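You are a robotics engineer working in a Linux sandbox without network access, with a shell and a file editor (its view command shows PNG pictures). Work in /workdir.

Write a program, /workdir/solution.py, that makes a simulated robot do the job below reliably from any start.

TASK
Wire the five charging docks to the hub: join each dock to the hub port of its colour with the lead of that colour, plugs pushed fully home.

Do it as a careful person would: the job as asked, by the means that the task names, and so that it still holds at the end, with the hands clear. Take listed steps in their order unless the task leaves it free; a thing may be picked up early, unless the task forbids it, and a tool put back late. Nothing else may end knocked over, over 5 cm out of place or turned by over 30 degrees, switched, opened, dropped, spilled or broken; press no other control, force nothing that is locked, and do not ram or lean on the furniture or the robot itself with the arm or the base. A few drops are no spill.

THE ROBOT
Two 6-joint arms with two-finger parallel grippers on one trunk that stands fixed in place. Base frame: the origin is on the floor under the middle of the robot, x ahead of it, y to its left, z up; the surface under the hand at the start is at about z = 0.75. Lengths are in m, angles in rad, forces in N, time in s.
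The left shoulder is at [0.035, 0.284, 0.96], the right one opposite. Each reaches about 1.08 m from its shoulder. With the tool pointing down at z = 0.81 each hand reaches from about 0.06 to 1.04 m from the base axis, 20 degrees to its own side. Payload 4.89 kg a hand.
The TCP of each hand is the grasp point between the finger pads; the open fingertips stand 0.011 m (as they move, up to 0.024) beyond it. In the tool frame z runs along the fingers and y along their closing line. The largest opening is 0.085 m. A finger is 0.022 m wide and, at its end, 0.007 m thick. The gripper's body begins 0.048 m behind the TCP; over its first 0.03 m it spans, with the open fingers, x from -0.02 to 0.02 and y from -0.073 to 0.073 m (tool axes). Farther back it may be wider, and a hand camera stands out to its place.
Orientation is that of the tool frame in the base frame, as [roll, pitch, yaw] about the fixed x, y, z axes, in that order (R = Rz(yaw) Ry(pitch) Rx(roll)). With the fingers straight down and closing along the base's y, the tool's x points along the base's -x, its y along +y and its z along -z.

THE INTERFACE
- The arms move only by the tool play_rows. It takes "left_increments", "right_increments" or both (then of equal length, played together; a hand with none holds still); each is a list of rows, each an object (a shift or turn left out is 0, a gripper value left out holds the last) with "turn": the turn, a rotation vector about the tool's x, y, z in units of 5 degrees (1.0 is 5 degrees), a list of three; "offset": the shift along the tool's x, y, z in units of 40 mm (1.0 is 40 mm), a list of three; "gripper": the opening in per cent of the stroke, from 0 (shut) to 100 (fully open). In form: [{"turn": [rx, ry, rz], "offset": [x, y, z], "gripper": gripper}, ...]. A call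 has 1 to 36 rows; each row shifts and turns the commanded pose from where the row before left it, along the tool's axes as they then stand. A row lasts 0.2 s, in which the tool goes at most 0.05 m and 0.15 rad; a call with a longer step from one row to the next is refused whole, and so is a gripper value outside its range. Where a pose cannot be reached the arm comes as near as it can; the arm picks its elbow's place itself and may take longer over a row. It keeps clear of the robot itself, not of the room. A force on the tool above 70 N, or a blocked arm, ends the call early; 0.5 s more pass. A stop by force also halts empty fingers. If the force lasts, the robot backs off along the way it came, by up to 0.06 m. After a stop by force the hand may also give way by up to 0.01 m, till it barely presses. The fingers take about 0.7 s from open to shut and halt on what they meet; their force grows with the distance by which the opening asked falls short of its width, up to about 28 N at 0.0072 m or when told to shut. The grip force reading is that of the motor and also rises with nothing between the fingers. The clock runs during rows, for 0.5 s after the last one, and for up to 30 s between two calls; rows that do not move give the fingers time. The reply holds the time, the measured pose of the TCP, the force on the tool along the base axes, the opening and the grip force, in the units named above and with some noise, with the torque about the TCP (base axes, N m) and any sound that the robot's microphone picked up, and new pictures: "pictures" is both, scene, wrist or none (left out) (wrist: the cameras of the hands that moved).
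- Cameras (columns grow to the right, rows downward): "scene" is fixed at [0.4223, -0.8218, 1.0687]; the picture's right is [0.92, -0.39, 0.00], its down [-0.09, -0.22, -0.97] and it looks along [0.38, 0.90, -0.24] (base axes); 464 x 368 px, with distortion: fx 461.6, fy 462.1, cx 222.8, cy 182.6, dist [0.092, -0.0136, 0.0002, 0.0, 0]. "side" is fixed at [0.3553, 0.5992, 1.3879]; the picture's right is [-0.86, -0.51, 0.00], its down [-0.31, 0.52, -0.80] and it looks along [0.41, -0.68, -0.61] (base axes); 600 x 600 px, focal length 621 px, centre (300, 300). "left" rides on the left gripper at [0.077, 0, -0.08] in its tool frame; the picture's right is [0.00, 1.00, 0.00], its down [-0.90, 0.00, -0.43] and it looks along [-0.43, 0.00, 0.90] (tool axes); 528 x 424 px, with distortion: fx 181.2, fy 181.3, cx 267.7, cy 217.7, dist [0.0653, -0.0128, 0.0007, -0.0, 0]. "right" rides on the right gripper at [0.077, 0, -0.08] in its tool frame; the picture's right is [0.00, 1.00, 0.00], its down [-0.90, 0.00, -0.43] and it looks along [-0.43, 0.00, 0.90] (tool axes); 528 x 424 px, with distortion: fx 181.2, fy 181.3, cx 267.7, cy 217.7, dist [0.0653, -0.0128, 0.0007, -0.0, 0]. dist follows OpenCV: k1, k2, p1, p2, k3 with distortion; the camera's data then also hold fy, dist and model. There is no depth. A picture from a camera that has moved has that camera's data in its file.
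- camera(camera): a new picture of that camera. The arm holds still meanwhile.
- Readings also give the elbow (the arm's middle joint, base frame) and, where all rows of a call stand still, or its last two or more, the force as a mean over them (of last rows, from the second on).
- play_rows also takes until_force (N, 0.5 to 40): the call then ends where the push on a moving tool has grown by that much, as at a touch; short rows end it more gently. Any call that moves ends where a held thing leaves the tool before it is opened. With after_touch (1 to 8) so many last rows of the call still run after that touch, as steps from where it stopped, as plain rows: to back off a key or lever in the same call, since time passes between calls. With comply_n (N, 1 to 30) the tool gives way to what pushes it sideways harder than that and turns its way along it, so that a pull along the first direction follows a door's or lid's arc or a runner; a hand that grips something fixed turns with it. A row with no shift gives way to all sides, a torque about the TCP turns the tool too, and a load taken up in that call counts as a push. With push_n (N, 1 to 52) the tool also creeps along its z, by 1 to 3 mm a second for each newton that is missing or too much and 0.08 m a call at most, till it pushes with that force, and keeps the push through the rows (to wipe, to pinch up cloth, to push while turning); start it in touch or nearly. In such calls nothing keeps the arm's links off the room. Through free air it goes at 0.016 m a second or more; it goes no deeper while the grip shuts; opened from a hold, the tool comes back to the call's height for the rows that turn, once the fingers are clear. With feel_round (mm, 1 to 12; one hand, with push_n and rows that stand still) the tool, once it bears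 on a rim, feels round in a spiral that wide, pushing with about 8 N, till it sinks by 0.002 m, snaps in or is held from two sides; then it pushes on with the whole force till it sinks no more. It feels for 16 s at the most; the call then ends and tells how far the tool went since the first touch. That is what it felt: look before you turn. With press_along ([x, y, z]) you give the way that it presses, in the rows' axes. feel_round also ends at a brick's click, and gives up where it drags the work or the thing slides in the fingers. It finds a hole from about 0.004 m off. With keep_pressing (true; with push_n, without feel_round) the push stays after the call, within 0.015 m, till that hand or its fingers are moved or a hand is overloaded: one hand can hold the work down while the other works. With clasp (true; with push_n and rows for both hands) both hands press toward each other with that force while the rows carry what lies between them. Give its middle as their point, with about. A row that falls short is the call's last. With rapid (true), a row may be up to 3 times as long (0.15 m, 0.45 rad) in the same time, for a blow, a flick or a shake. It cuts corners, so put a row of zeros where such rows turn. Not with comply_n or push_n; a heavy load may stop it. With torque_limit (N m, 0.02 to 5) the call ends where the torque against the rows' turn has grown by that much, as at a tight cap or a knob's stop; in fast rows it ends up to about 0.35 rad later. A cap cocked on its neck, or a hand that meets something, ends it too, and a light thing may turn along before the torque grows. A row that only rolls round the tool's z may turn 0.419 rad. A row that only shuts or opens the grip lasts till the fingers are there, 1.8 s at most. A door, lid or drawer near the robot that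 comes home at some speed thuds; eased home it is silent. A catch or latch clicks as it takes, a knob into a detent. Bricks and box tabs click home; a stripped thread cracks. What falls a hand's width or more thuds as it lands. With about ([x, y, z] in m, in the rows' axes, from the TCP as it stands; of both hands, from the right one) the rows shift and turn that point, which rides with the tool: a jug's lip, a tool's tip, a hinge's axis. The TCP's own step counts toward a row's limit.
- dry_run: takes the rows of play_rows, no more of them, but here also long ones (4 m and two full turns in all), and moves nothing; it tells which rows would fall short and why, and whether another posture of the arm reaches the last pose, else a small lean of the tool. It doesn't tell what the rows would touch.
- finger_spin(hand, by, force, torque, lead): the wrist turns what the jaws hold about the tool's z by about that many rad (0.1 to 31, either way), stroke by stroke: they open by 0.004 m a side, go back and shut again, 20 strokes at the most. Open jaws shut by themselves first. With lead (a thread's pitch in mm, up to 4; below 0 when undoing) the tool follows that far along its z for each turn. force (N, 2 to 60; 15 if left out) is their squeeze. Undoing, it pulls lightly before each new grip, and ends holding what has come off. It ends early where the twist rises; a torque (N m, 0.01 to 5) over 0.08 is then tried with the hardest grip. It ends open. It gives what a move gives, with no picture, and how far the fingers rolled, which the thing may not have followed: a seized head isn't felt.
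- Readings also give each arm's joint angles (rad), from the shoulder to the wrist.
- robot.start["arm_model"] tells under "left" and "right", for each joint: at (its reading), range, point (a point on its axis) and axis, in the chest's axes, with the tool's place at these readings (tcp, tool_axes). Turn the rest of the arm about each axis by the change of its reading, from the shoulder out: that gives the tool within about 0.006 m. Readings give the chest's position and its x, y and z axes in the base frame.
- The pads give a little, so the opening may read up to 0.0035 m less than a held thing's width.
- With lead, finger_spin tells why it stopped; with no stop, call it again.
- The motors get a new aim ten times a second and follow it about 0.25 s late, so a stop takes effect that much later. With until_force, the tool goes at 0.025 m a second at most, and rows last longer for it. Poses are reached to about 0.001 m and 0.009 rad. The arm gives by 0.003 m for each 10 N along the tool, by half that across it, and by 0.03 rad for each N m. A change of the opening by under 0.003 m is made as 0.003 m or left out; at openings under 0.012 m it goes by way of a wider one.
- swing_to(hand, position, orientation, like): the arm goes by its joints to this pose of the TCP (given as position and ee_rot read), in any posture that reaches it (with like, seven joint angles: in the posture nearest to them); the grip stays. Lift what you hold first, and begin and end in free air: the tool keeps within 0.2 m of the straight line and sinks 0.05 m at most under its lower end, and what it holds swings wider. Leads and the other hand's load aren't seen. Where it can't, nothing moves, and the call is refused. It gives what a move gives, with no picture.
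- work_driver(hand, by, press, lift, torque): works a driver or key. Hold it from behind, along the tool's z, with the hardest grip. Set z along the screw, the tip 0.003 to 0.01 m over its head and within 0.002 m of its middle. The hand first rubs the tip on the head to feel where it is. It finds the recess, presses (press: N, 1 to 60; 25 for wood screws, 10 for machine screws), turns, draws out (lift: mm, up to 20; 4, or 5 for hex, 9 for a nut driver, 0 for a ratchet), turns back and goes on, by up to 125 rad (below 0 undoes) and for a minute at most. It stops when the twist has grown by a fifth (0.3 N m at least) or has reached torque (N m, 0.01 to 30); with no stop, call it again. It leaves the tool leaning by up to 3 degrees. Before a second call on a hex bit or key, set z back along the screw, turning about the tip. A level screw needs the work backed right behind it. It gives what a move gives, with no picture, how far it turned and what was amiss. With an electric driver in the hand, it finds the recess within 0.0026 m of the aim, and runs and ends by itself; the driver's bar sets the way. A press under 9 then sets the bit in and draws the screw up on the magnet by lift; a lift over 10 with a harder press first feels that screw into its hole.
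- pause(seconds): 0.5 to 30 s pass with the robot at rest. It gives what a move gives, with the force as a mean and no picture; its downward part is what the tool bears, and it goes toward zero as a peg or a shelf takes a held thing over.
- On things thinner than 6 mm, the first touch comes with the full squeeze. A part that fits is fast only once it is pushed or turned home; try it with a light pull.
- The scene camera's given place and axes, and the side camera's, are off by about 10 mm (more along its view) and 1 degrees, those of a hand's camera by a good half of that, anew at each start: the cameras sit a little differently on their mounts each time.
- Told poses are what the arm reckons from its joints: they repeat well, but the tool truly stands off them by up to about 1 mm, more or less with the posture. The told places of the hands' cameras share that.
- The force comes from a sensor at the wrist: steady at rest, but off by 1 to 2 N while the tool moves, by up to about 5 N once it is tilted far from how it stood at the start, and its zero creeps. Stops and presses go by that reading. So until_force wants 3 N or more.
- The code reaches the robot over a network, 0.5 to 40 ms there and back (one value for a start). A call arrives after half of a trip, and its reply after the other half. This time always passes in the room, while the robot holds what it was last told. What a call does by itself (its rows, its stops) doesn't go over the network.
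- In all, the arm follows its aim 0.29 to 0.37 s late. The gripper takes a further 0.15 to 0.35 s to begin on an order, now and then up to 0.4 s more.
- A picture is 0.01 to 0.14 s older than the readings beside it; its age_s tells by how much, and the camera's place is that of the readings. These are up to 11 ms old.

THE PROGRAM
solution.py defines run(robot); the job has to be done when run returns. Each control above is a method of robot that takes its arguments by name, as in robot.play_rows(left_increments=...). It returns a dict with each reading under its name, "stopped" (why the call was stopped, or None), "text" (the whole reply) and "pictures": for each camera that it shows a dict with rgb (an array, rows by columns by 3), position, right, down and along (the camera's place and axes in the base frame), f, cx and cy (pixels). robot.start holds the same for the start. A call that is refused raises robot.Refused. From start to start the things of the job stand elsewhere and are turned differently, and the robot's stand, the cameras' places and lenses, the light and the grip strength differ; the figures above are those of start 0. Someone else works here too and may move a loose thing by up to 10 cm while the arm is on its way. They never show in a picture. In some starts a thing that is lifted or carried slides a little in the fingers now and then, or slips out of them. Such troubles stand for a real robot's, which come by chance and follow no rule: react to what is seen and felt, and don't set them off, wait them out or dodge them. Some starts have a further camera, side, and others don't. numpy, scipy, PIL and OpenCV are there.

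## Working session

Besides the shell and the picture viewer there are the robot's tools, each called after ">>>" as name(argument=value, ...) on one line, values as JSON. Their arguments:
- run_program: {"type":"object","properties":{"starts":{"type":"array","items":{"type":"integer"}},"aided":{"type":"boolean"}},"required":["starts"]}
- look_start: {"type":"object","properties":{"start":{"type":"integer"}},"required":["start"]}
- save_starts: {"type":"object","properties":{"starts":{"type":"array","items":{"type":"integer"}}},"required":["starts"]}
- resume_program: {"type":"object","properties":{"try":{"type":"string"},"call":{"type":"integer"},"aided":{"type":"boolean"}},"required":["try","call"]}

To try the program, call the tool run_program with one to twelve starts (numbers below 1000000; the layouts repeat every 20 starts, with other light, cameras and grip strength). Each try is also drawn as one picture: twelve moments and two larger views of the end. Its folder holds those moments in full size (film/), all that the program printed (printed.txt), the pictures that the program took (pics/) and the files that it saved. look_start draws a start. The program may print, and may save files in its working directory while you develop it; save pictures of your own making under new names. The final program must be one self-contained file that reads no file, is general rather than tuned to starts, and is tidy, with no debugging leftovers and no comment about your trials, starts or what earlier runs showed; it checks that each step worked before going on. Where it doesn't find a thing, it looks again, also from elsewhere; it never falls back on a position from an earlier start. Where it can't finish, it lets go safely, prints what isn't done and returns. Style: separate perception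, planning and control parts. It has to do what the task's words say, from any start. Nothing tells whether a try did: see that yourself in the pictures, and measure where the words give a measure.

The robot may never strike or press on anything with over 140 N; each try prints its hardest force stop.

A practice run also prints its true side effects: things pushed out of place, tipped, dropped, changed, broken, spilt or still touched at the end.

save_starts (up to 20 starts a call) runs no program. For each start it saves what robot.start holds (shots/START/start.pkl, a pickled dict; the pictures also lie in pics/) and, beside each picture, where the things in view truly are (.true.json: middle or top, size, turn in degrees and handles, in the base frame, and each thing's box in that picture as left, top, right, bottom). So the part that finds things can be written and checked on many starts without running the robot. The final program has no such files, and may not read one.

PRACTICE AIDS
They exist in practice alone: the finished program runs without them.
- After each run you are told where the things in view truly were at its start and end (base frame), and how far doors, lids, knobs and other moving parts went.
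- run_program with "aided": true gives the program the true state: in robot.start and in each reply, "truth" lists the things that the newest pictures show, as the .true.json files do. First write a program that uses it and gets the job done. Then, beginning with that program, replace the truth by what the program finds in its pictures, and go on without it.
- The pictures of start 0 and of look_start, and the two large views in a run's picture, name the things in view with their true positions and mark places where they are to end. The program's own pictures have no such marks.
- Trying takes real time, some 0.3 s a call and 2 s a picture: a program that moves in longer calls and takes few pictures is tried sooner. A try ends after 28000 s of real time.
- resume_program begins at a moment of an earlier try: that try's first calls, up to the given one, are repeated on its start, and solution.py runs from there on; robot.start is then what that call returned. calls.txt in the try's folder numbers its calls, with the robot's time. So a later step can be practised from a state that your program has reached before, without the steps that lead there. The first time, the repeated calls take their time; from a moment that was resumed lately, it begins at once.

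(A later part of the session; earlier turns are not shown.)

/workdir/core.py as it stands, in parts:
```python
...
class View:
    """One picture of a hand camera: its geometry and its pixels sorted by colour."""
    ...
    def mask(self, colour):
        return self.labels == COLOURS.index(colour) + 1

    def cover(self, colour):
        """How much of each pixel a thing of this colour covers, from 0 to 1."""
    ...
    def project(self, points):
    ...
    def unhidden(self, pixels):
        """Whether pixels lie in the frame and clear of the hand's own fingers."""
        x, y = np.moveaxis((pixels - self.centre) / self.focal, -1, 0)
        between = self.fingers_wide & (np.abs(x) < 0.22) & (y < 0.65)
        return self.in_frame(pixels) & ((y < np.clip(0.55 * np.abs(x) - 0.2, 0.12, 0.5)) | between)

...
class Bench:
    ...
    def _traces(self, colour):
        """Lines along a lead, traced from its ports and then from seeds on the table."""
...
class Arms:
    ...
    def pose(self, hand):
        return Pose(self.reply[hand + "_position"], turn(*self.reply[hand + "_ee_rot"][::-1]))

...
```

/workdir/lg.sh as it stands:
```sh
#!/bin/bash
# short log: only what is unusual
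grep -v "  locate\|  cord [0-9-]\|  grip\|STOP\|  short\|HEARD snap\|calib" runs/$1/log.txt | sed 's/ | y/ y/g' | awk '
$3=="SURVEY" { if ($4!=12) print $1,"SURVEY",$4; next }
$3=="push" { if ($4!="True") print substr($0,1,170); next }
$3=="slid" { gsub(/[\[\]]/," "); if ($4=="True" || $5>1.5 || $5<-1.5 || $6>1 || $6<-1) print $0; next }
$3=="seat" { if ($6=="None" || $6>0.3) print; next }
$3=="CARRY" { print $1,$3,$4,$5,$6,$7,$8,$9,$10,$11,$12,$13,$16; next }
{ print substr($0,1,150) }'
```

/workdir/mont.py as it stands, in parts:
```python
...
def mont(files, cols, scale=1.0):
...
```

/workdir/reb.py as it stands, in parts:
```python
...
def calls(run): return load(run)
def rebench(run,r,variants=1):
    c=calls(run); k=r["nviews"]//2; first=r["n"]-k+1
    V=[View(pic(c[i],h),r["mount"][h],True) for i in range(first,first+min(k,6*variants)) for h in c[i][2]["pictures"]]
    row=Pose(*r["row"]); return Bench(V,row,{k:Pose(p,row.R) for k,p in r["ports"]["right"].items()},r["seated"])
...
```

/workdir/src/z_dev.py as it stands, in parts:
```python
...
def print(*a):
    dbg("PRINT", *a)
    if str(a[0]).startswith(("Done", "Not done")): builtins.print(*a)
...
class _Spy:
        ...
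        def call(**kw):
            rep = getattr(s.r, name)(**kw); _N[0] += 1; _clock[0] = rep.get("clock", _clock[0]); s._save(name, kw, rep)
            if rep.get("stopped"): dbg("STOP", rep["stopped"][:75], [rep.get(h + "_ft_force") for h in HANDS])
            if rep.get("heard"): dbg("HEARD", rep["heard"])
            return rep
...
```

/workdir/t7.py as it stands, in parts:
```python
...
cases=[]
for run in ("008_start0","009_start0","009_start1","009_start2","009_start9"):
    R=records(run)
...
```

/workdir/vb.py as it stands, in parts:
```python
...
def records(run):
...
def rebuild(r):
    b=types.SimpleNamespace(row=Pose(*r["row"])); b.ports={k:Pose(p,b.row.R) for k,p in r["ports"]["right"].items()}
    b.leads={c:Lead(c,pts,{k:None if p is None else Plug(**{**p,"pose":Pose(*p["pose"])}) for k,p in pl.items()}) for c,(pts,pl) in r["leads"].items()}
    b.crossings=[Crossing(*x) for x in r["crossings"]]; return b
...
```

View /workdir/v/a.png

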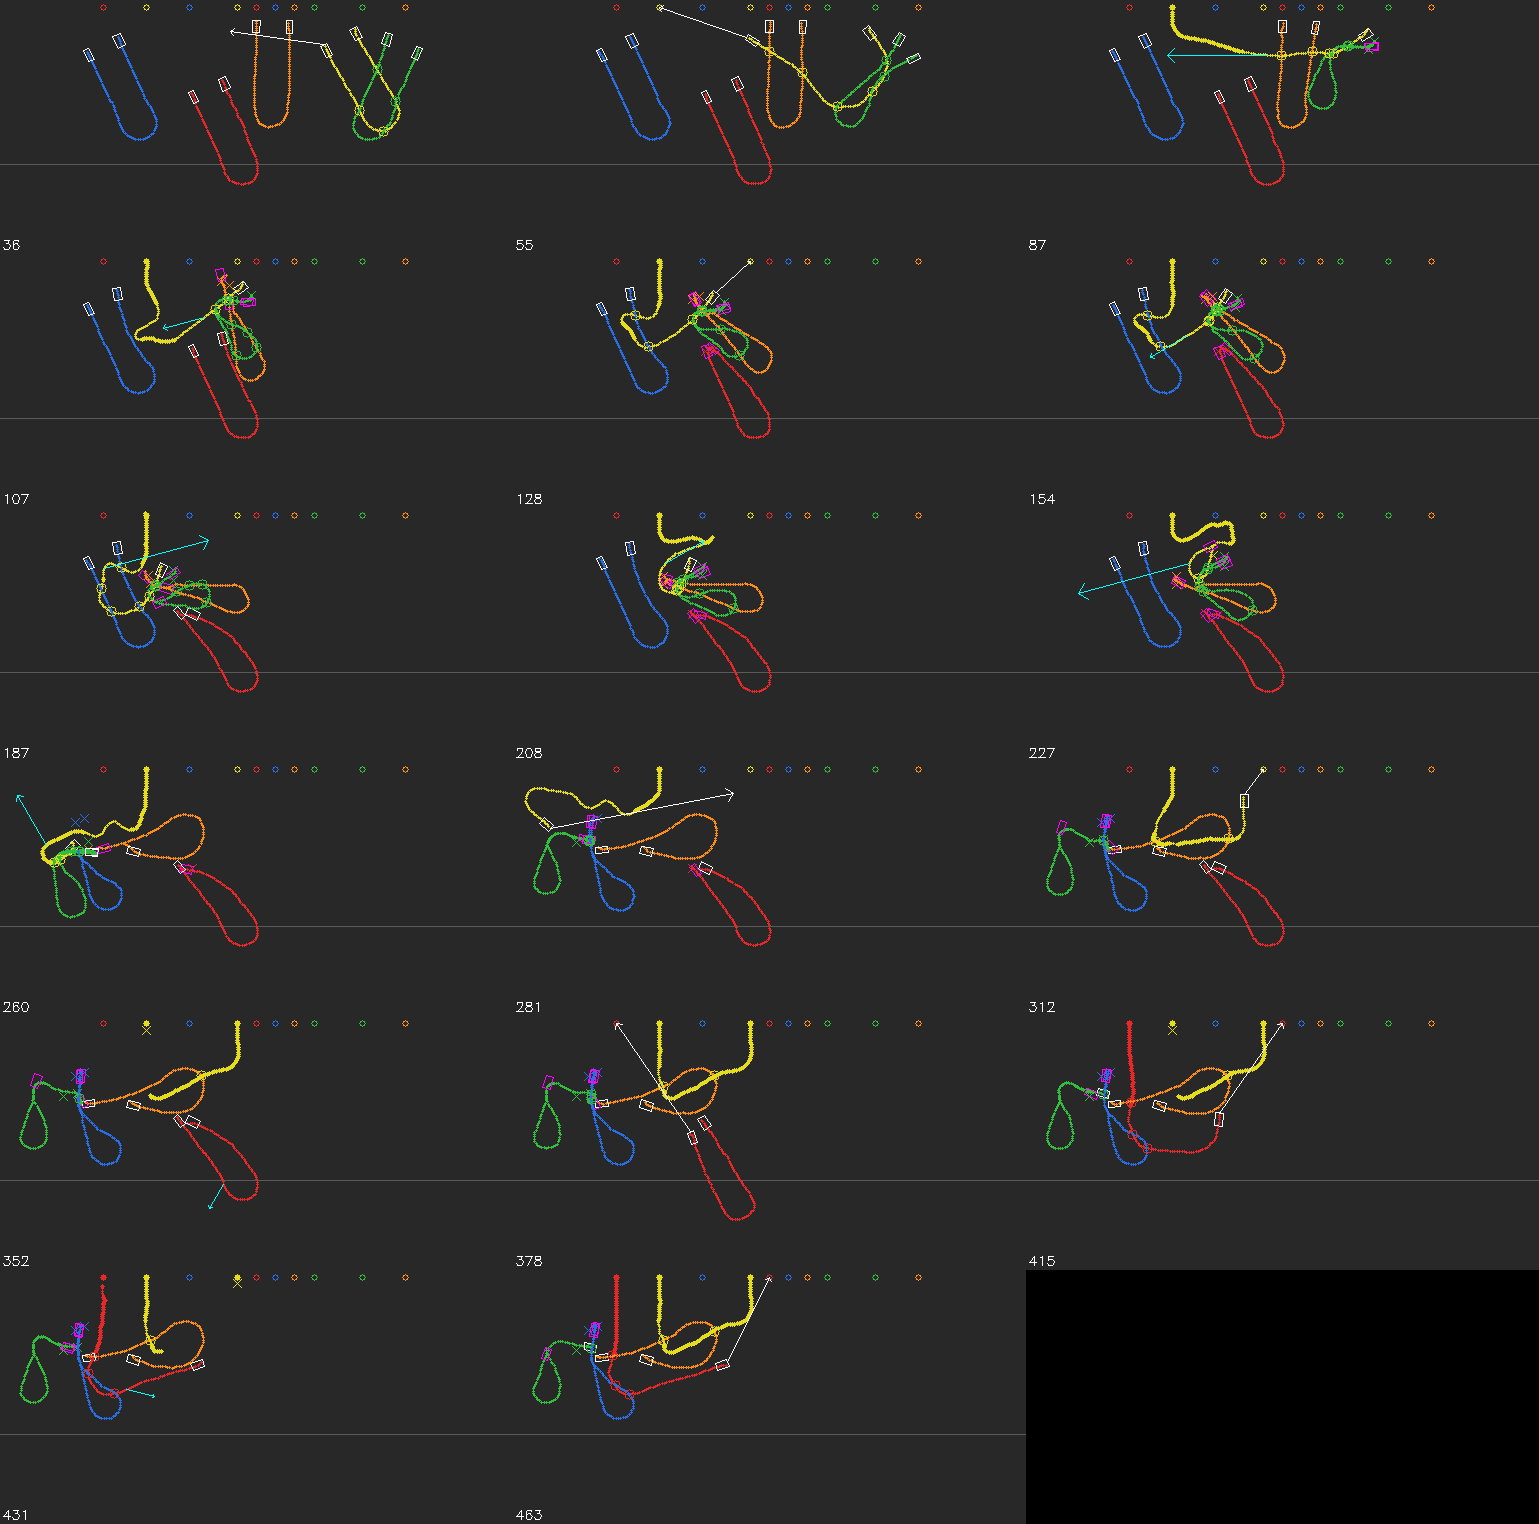

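```bash
cd /workdir && cat > t9.py <<'EOF'
from reb import *
ims=[]
for run,n,col in (("009_start0",323,"orange"),("009_start0",451,"orange"),("009_start0",637,"orange"),("009_start1",388,"red"),("009_start9",352,"yellow"),("009_start9",260,"blue")):
    r=[r for r in records(run) if r["n"]==n][0]; b=rebench(run,r)
    T=list(b._traces(col)); P=np.vstack(T); mid=T[0][-1]
    v=min((v for v in b.views if v.unhidden(v.project(mid))),key=lambda v:np.linalg.norm(v.project(mid)-[264,130]))
    c=calls(run); i=b.views.index(v); call=c[r["n"]-r["nviews"]//2+1+i//2]; im=pic(call,list(call[2]["pictures"])[i%2])["rgb"][:300,:,::-1].copy()
    im=cv2.resize(im,None,fx=1.8,fy=1.8,interpolation=cv2.INTER_CUBIC)
    for k,t in enumerate(T):
        px=v.project(t)*1.8+0.4
        for p in px[k%2::2]: cv2.circle(im,tuple(int(x) for x in p),1,[(255,255,255),(0,0,0),(255,0,255),(255,255,0),(0,255,0),(128,0,0)][k],-1)
    cv2.putText(im,f"{run} {n} {[len(t)*5 for t in T]}",(4,14),0,0.5,(255,255,255)); ims.append(im)
cv2.imwrite("v/a.png",mont(ims,2))
EOF
time python3 t9.py
```

```text
real	0m34.935s
user	0m45.223s
sys	0m1.080s
```

View /workdir/v/a.png

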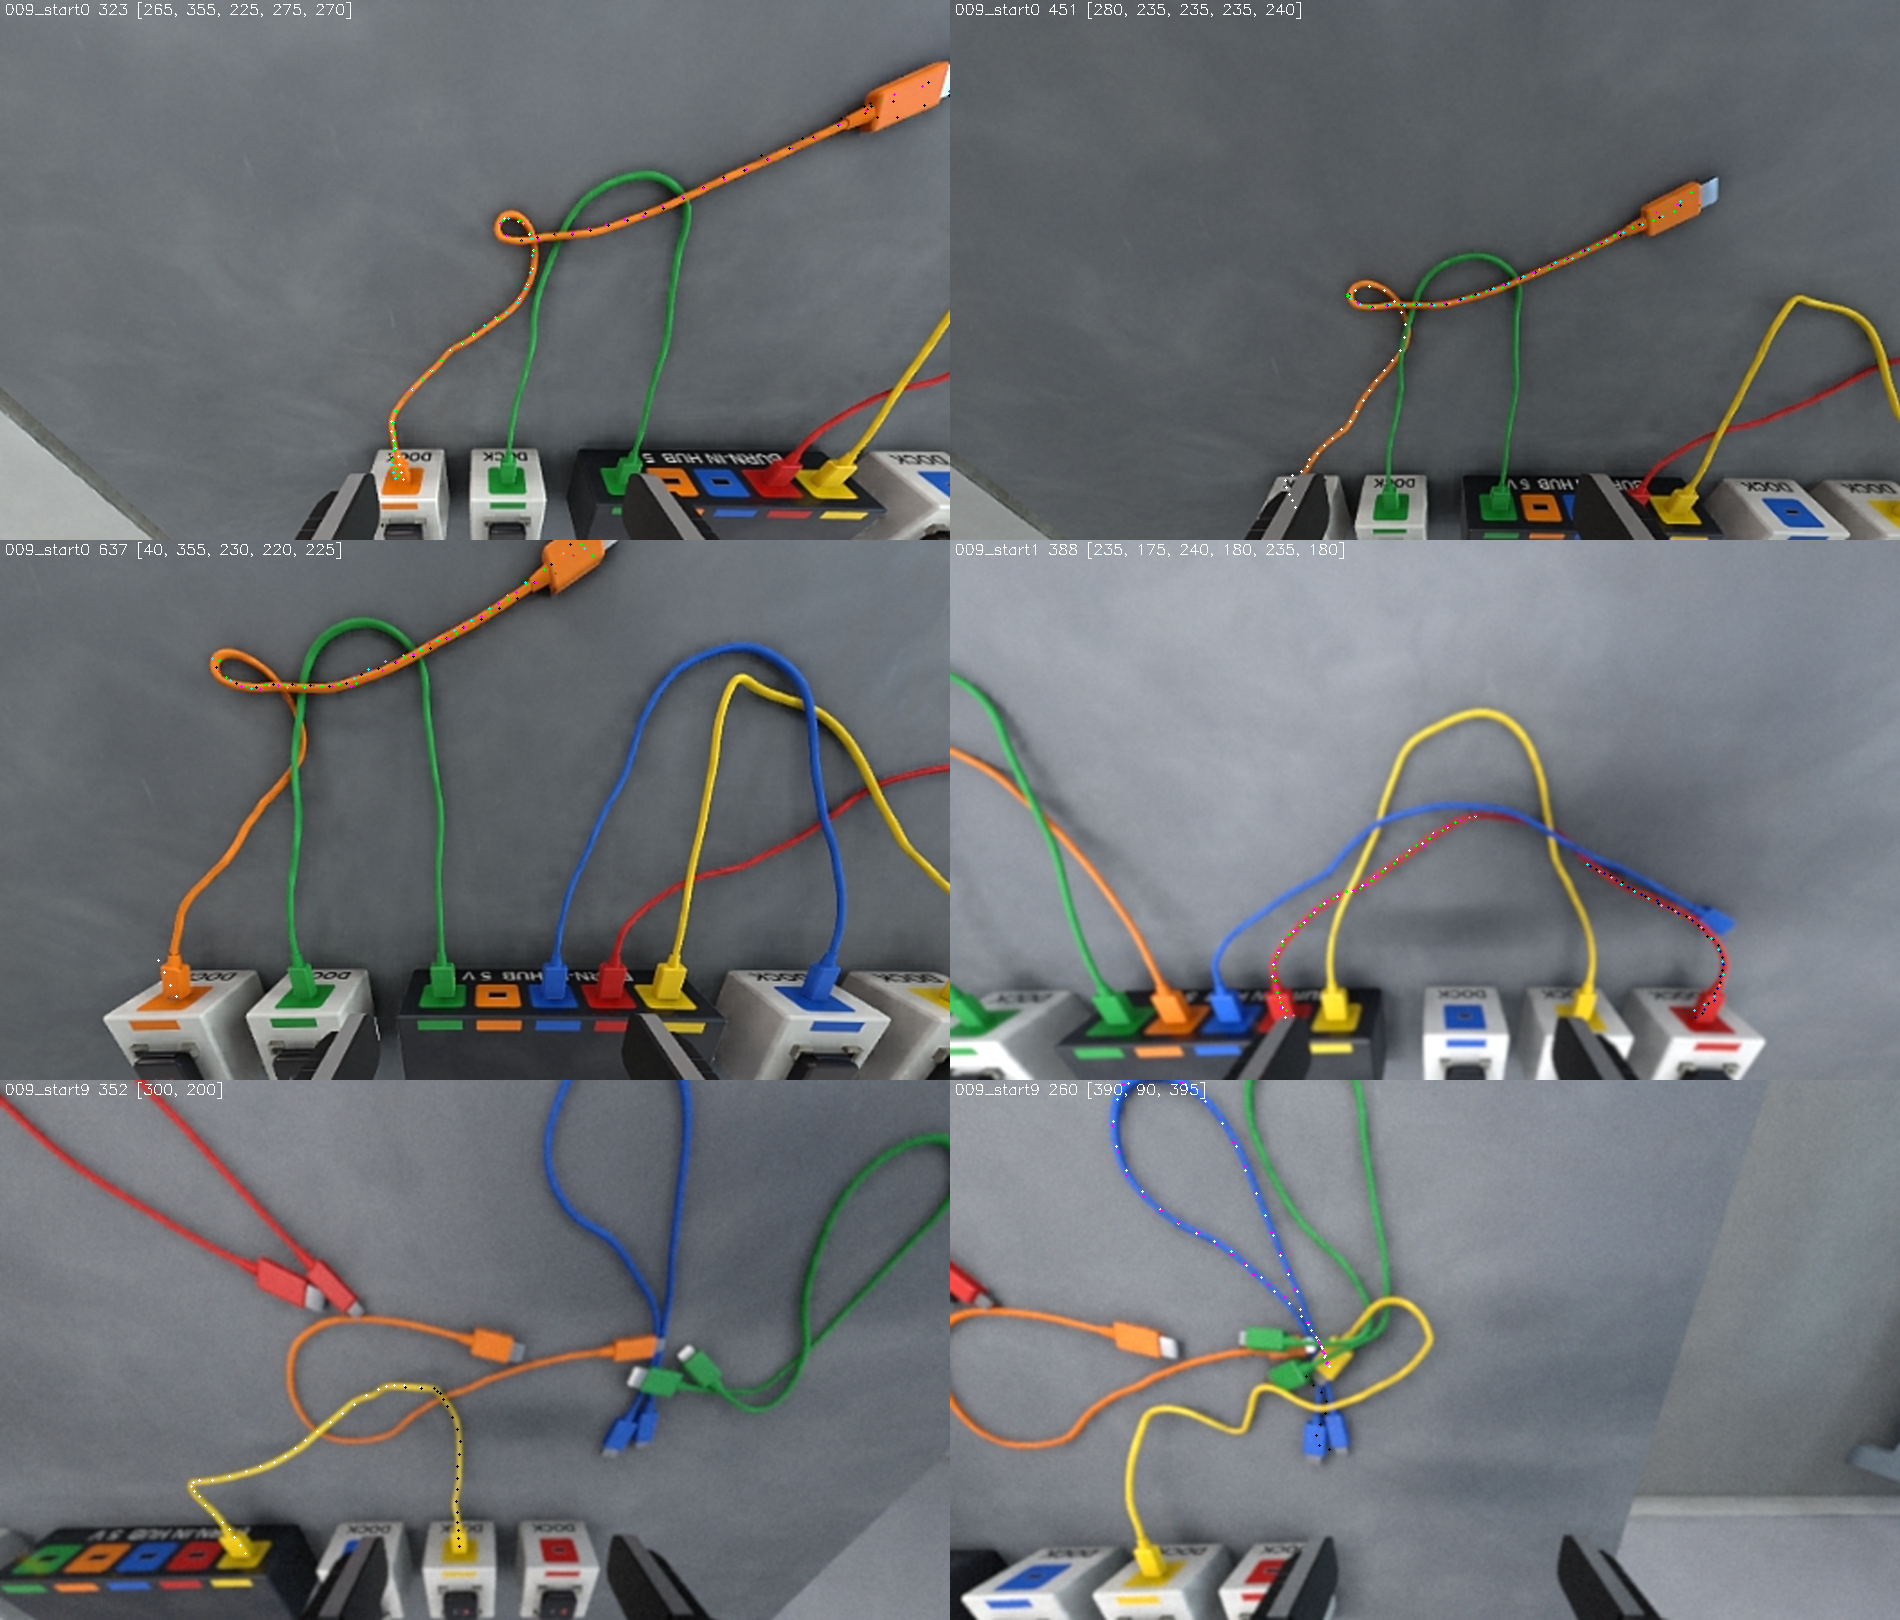

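```bash
cd /workdir && python3 vb.py 009_start2 0 999; ./lg.sh 009_start2 | cut -c1-160
```

```text
[36 79] DRAW blue left (639.0 206.6 753.8 y-18.0 p0.0 r0.0) by [-58.   15.5] lift 0.035
[55 119] DRAW blue left (578.6 158.5 752.0 y-14.3 p0.0 r0.0) by [  0. -60.] lift 0.035
[74 158] DRAW blue left (536.5 99.3 741.5 y10.6 p-0.0 r0.0) by [52. 30.] lift 0.035
[94 202] DRAW blue left (607.4 129.7 755.0 y11.2 p-0.0 r0.0) by [ 37.5 -64.9] lift 0.035
[114 244] DRAW blue left (644.1 70.8 753.8 y21.3 p-0.0 r0.0) by [ 67.5 116.9] lift 0.035
[133 CARRY wide blue (816.3 113.7 755.0 y-3.4 p-0.4 r0.9) right tilt5 port
[166 CARRY small blue (685.7 219.6 754.8 y81.0 p0.9 r1.1) left tilt0 port
 175 378    slid False  -0.5  1.4  (824.9 95.6 813.5 y0.3 p0.1 r0.3) T(823 95 813 y1 t89 h9)
[198 412] DRAW red left (737.6 89.7 752.9 y-6.4 p0.0 r0.0) by [-65.   37.5] lift 0.01
[217 CARRY small red (849.7 152.8 755.4 y-4.4 p-0.1 r4.0) left tilt0 port
[250 CARRY wide red (777.9 94.2 755.4 y-29.0 p-0.5 r3.9) right tilt5 port
[282 CARRY small yellow (857.1 -202.8 755.5 y-21.8 p-0.8 r2.5) right tilt0 spot
[301 CARRY small yellow (790.6 -150.0 755.2 y5.2 p-0.8 r1.4) left tilt5 port
[334 CARRY wide yellow (795.4 -193.3 756.1 y-61.1 p-2.4 r8.0) right tilt10 port
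[367 CARRY wide green (817.4 -324.4 755.5 y34.7 p-0.7 r-5.3) right tilt0 port
[399 CARRY small green (861.6 -387.5 755.1 y-20.9 p-1.3 r1.6) right tilt0 port
[432 872] DRAW orange left (602.2 34.8 751.7 y46.1 p-0.0 r0.0) by [-159.4  -42.7] lift 0.01
[452 CARRY small orange (647.2 -59.2 755.1 y-0.2 p2.6 r2.2) right tilt0 port
[485 CARRY wide orange (663.9 -10.7 755.7 y97.1 p-2.8 r1.4) right tilt0 port
[515 1040]   seat ('green', 'wide') 0.5 f0.14 T(900 -165 788 y0 t90 h9)
[517 1042]   seat ('blue', 'wide') 0.5 f0.10 T(900 -85 788 y0 t91 h9)
[524 1058] PRINT Done: all ten plugs are home.
[524 1058] real 1092 cpu 64
```

View /workdir/v/a.png

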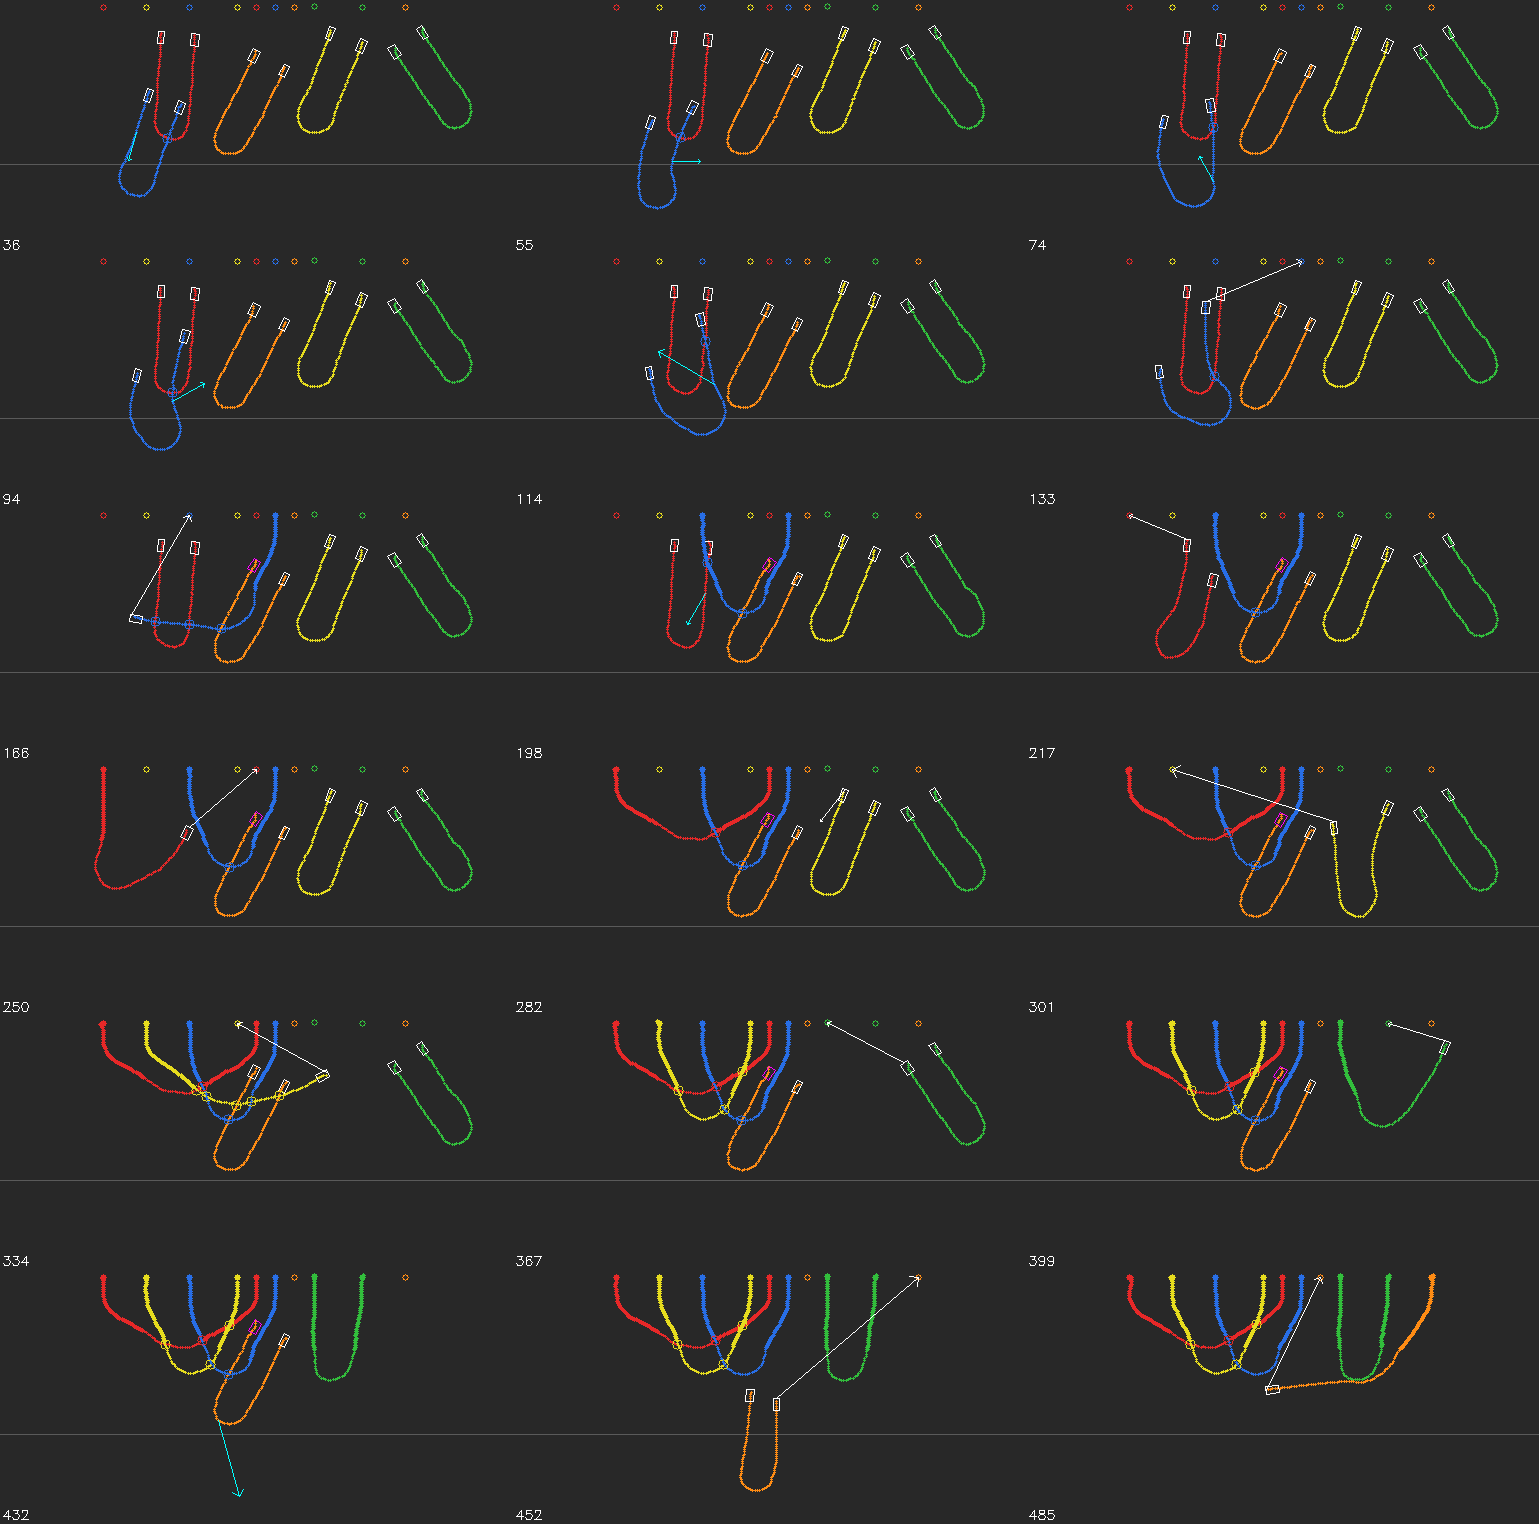

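```bash
cd /workdir && cat > t10.py <<'EOF'
from vb import *
for run in sys.argv[1:]:
    last={}
    for r in records(run):
        b=rebuild(r)
        for c,L in b.leads.items():
            for k,p in L.plugs.items():
                t=r["truth"].get(f"{k} {c} plug")
                if p is None or p.misfit>1 or not t: continue
                d=(t["yaw"]+90-np.degrees(p.pose.yaw)+180)%360-180
                st=("flip" if abs(d)>120 else "odd" if abs(d)>30 else "ok", "side" if p.on_side else "", "in" if p.in_port else "")
                if st!=last.get((c,k),("ok","","")) and st!=("ok","","in"): print(run,r["n"],k,c,st,round(d),t["tilt"],np.diff(t["foot_top_z"]).round(3))
                last[c,k]=st
EOF
python3 t10.py 009_start0 009_start1 009_start2 009_start9; python3 - <<'EOF'
import pickle
from vb import *
r=records("009_start0")[-1]; print(r["truth"]["wide orange plug"]); print(r["truth"]["small orange plug"]);print([k for k in r["truth"]])
EOF
```

```text
009_start0 249 wide orange ('flip', '', '') 179 90 [0.008]
009_start0 249 small orange ('flip', '', '') -180 85 [0.013]
009_start0 323 small orange ('flip', '', 'in') -180 88 [0.009]
009_start0 592 small orange ('odd', '', '') 45 91 [0.009]
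{'name': 'wide orange plug', 'centre': [0.661, -0.092, 0.754], 'size': [0.016, 0.008, 0.044], 'yaw': -153.0, 'tilt': 90, 'foot_top_z': [0.75, 0.758]}
{'name': 'small orange plug', 'centre': [0.884, -0.35, 0.788], 'size': [0.013, 0.008, 0.042], 'yaw': 72.0, 'tilt': 91, 'foot_top_z': [0.783, 0.792]}
['blue charging lead', 'wide blue plug', 'small blue plug', 'red charging lead', 'wide red plug', 'small red plug', 'orange charging lead', 'wide orange plug', 'small orange plug', 'yellow charging lead', 'wide yellow plug', 'small yellow plug', 'green charging lead', 'wide green plug', 'small green plug', 'docked smartwatch']
```

```bash
cd /workdir && cat > t11.py <<'EOF'
import re,sys,numpy as np
for run in sys.argv[1:]:
    cur=None
    for l in open(f"runs/{run}/log.txt"):
        if "CARRY" in l: cur=l.split()[3:5]
        m=re.search(r"locate \((\S+) (\S+) (\S+) \| y(\S+).*?f(\S+) T\((\S+) (\S+) (\S+) \| y(\S+)",l)
        if m:
            v=list(map(float,m.groups())); e=np.hypot(v[0]-v[5],v[1]-v[6])
            if e>2.2: print(run,cur,l.strip())
EOF
python3 t11.py 009_start0 009_start1 009_start2 009_start9
```

```text
009_start0 ['small', 'orange'] [282 608]   locate (732.6 -40.1 752.9 | y59.1 p-0.0 r0.0) f0.08 T(719 -64 755 | y239 t89 h9) w22.0
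009_start0 ['small', 'orange'] [286 615]   locate (732.6 -39.8 752.9 | y59.2 p-0.0 r0.0) f0.08 T(719 -64 755 | y239 t89 h9) w22.0
009_start0 ['small', 'blue'] [499 1128]   locate (744.6 289.9 754.1 | y85.0 p-0.0 r0.0) f0.20 T(745 287 754 | y85 t90 h8) w21.6
009_start9 ['wide', 'yellow'] [286 693]   locate (777.2 412.1 762.9 | y-129.8 p-16.6 r0.0) f0.18 T(776 410 757 | y231 t96 h14) w25.2
009_start9 ['small', 'blue'] [976 2298]   locate (720.5 286.9 754.4 | y90.9 p-0.0 r0.0) f0.22 T(721 283 754 | y91 t90 h8) w21.8
009_start9 ['small', 'blue'] [977 2299]   locate (720.4 287.3 754.4 | y91.0 p-0.0 r0.0) f0.22 T(721 283 754 | y91 t90 h8) w21.8
```

```bash
cd /workdir && cat > t12.py <<'EOF'
from reb import *
ims=[]
for run,n in (("009_start0",499),("009_start9",976)):
    c=calls(run); h=list(c[n][2]["pictures"])[0]; p=pic(c[n],h); v=View(p,np.zeros(6),False)
    crop=(slice(235,305),slice(235,300))
    ims+=[cv2.resize(x,None,fx=6,fy=6,interpolation=cv2.INTER_NEAREST) for x in (p["rgb"][crop][...,::-1],cv2.cvtColor((v.cover("blue")[crop]*255).astype(np.uint8),8),cv2.cvtColor((v.mask("blue")[crop]*255).astype(np.uint8),8))]
    col=268
    print(run); print(np.column_stack([np.arange(262,296),p["rgb"][262:296,col],v.value[262:296,col],v.chroma[262:296,col],v.hue[262:296,col]]).astype(int).T)
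cv2.imwrite("v/a.png",mont(ims,3))
EOF
python3 -c "
import numpy as np; np.set_printoptions(linewidth=200); exec(open('t12.py').read())"
```

```text
009_start0
[[262 263 264 265 266 267 268 269 270 271 272 273 274 275 276 277 278 279 280 281 282 283 284 285 286 287 288 289 290 291 292 293 294 295]
 [113 115 116 116 114 114 114 113 114 114 114 113 115 116 116 120 116 115 116 116 117 115 118 121 120 119 118 118 120 121 119 119 120 118]
 [118 119 121 119 117 119 119 119 118 118 118 118 119 120 121 124 121 120 121 120 122 121 123 127 127 124 123 123 126 126 124 124 125 123]
 [124 126 127 126 124 125 125 125 124 125 124 124 125 126 127 131 127 127 128 127 129 127 129 132 131 129 129 129 132 132 130 130 131 128]
 [120 122 123 122 120 121 121 121 120 121 120 120 121 122 123 127 123 123 124 123 125 123 125 128 127 125 125 125 128 128 126 126 127 124]
 [  5   4   4   3   4   5   5   6   4   5   4   5   3   3   4   4   4   5   5   4   5   5   4   4   4   3   4   4   5   4   4   4   4   3]
 [211 217 212 220 224 211 205 203 211 213 211 209 211 212 210 212 208 212 214 217 212 206 204 197 191 199 205 207 204 205 203 202 204 201]]
009_start9
[[262 263 264 265 266 267 268 269 270 271 272 273 274 275 276 277 278 279 280 281 282 283 284 285 286 287 288 289 290 291 292 293 294 295]
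 [ 32  33  33  33  33  37  34  39  41  48  57  61  63  66  71  74  76  76  78  83  86  85  83  85  87  91  93  93  92  97  97  98  98 100]
 [ 58  60  59  59  58  60  59  65  63  68  74  76  76  79  81  83  86  86  86  89  94  95  93  94  94  98 101 101 101 106 107 106 106 109]
 [117 118 118 116 114 117 113 116 111 109 105  98  94  95  96  96  98  98  97 101 104 104 104 105 108 112 115 112 112 118 118 118 118 120]
 [112 113 113 111 109 112 108 111 106 104 100  94  90  91  92  92  94  94  93  96  99  99  99 100 103 107 110 107 107 113 113 113 113 115]
 [ 79  79  79  77  75  73  73  70  64  54  41  30  24  22  18  15  15  15  12  10  10  11  13  12  13  13  14  11  12  12  12  11  11  11]
 [220 220 220 220 220 221 220 219 219 219 217 214 212 210 212 213 211 210 212 215 209 205 208 211 218 218 214 209 207 208 207 210 210 208]]
```

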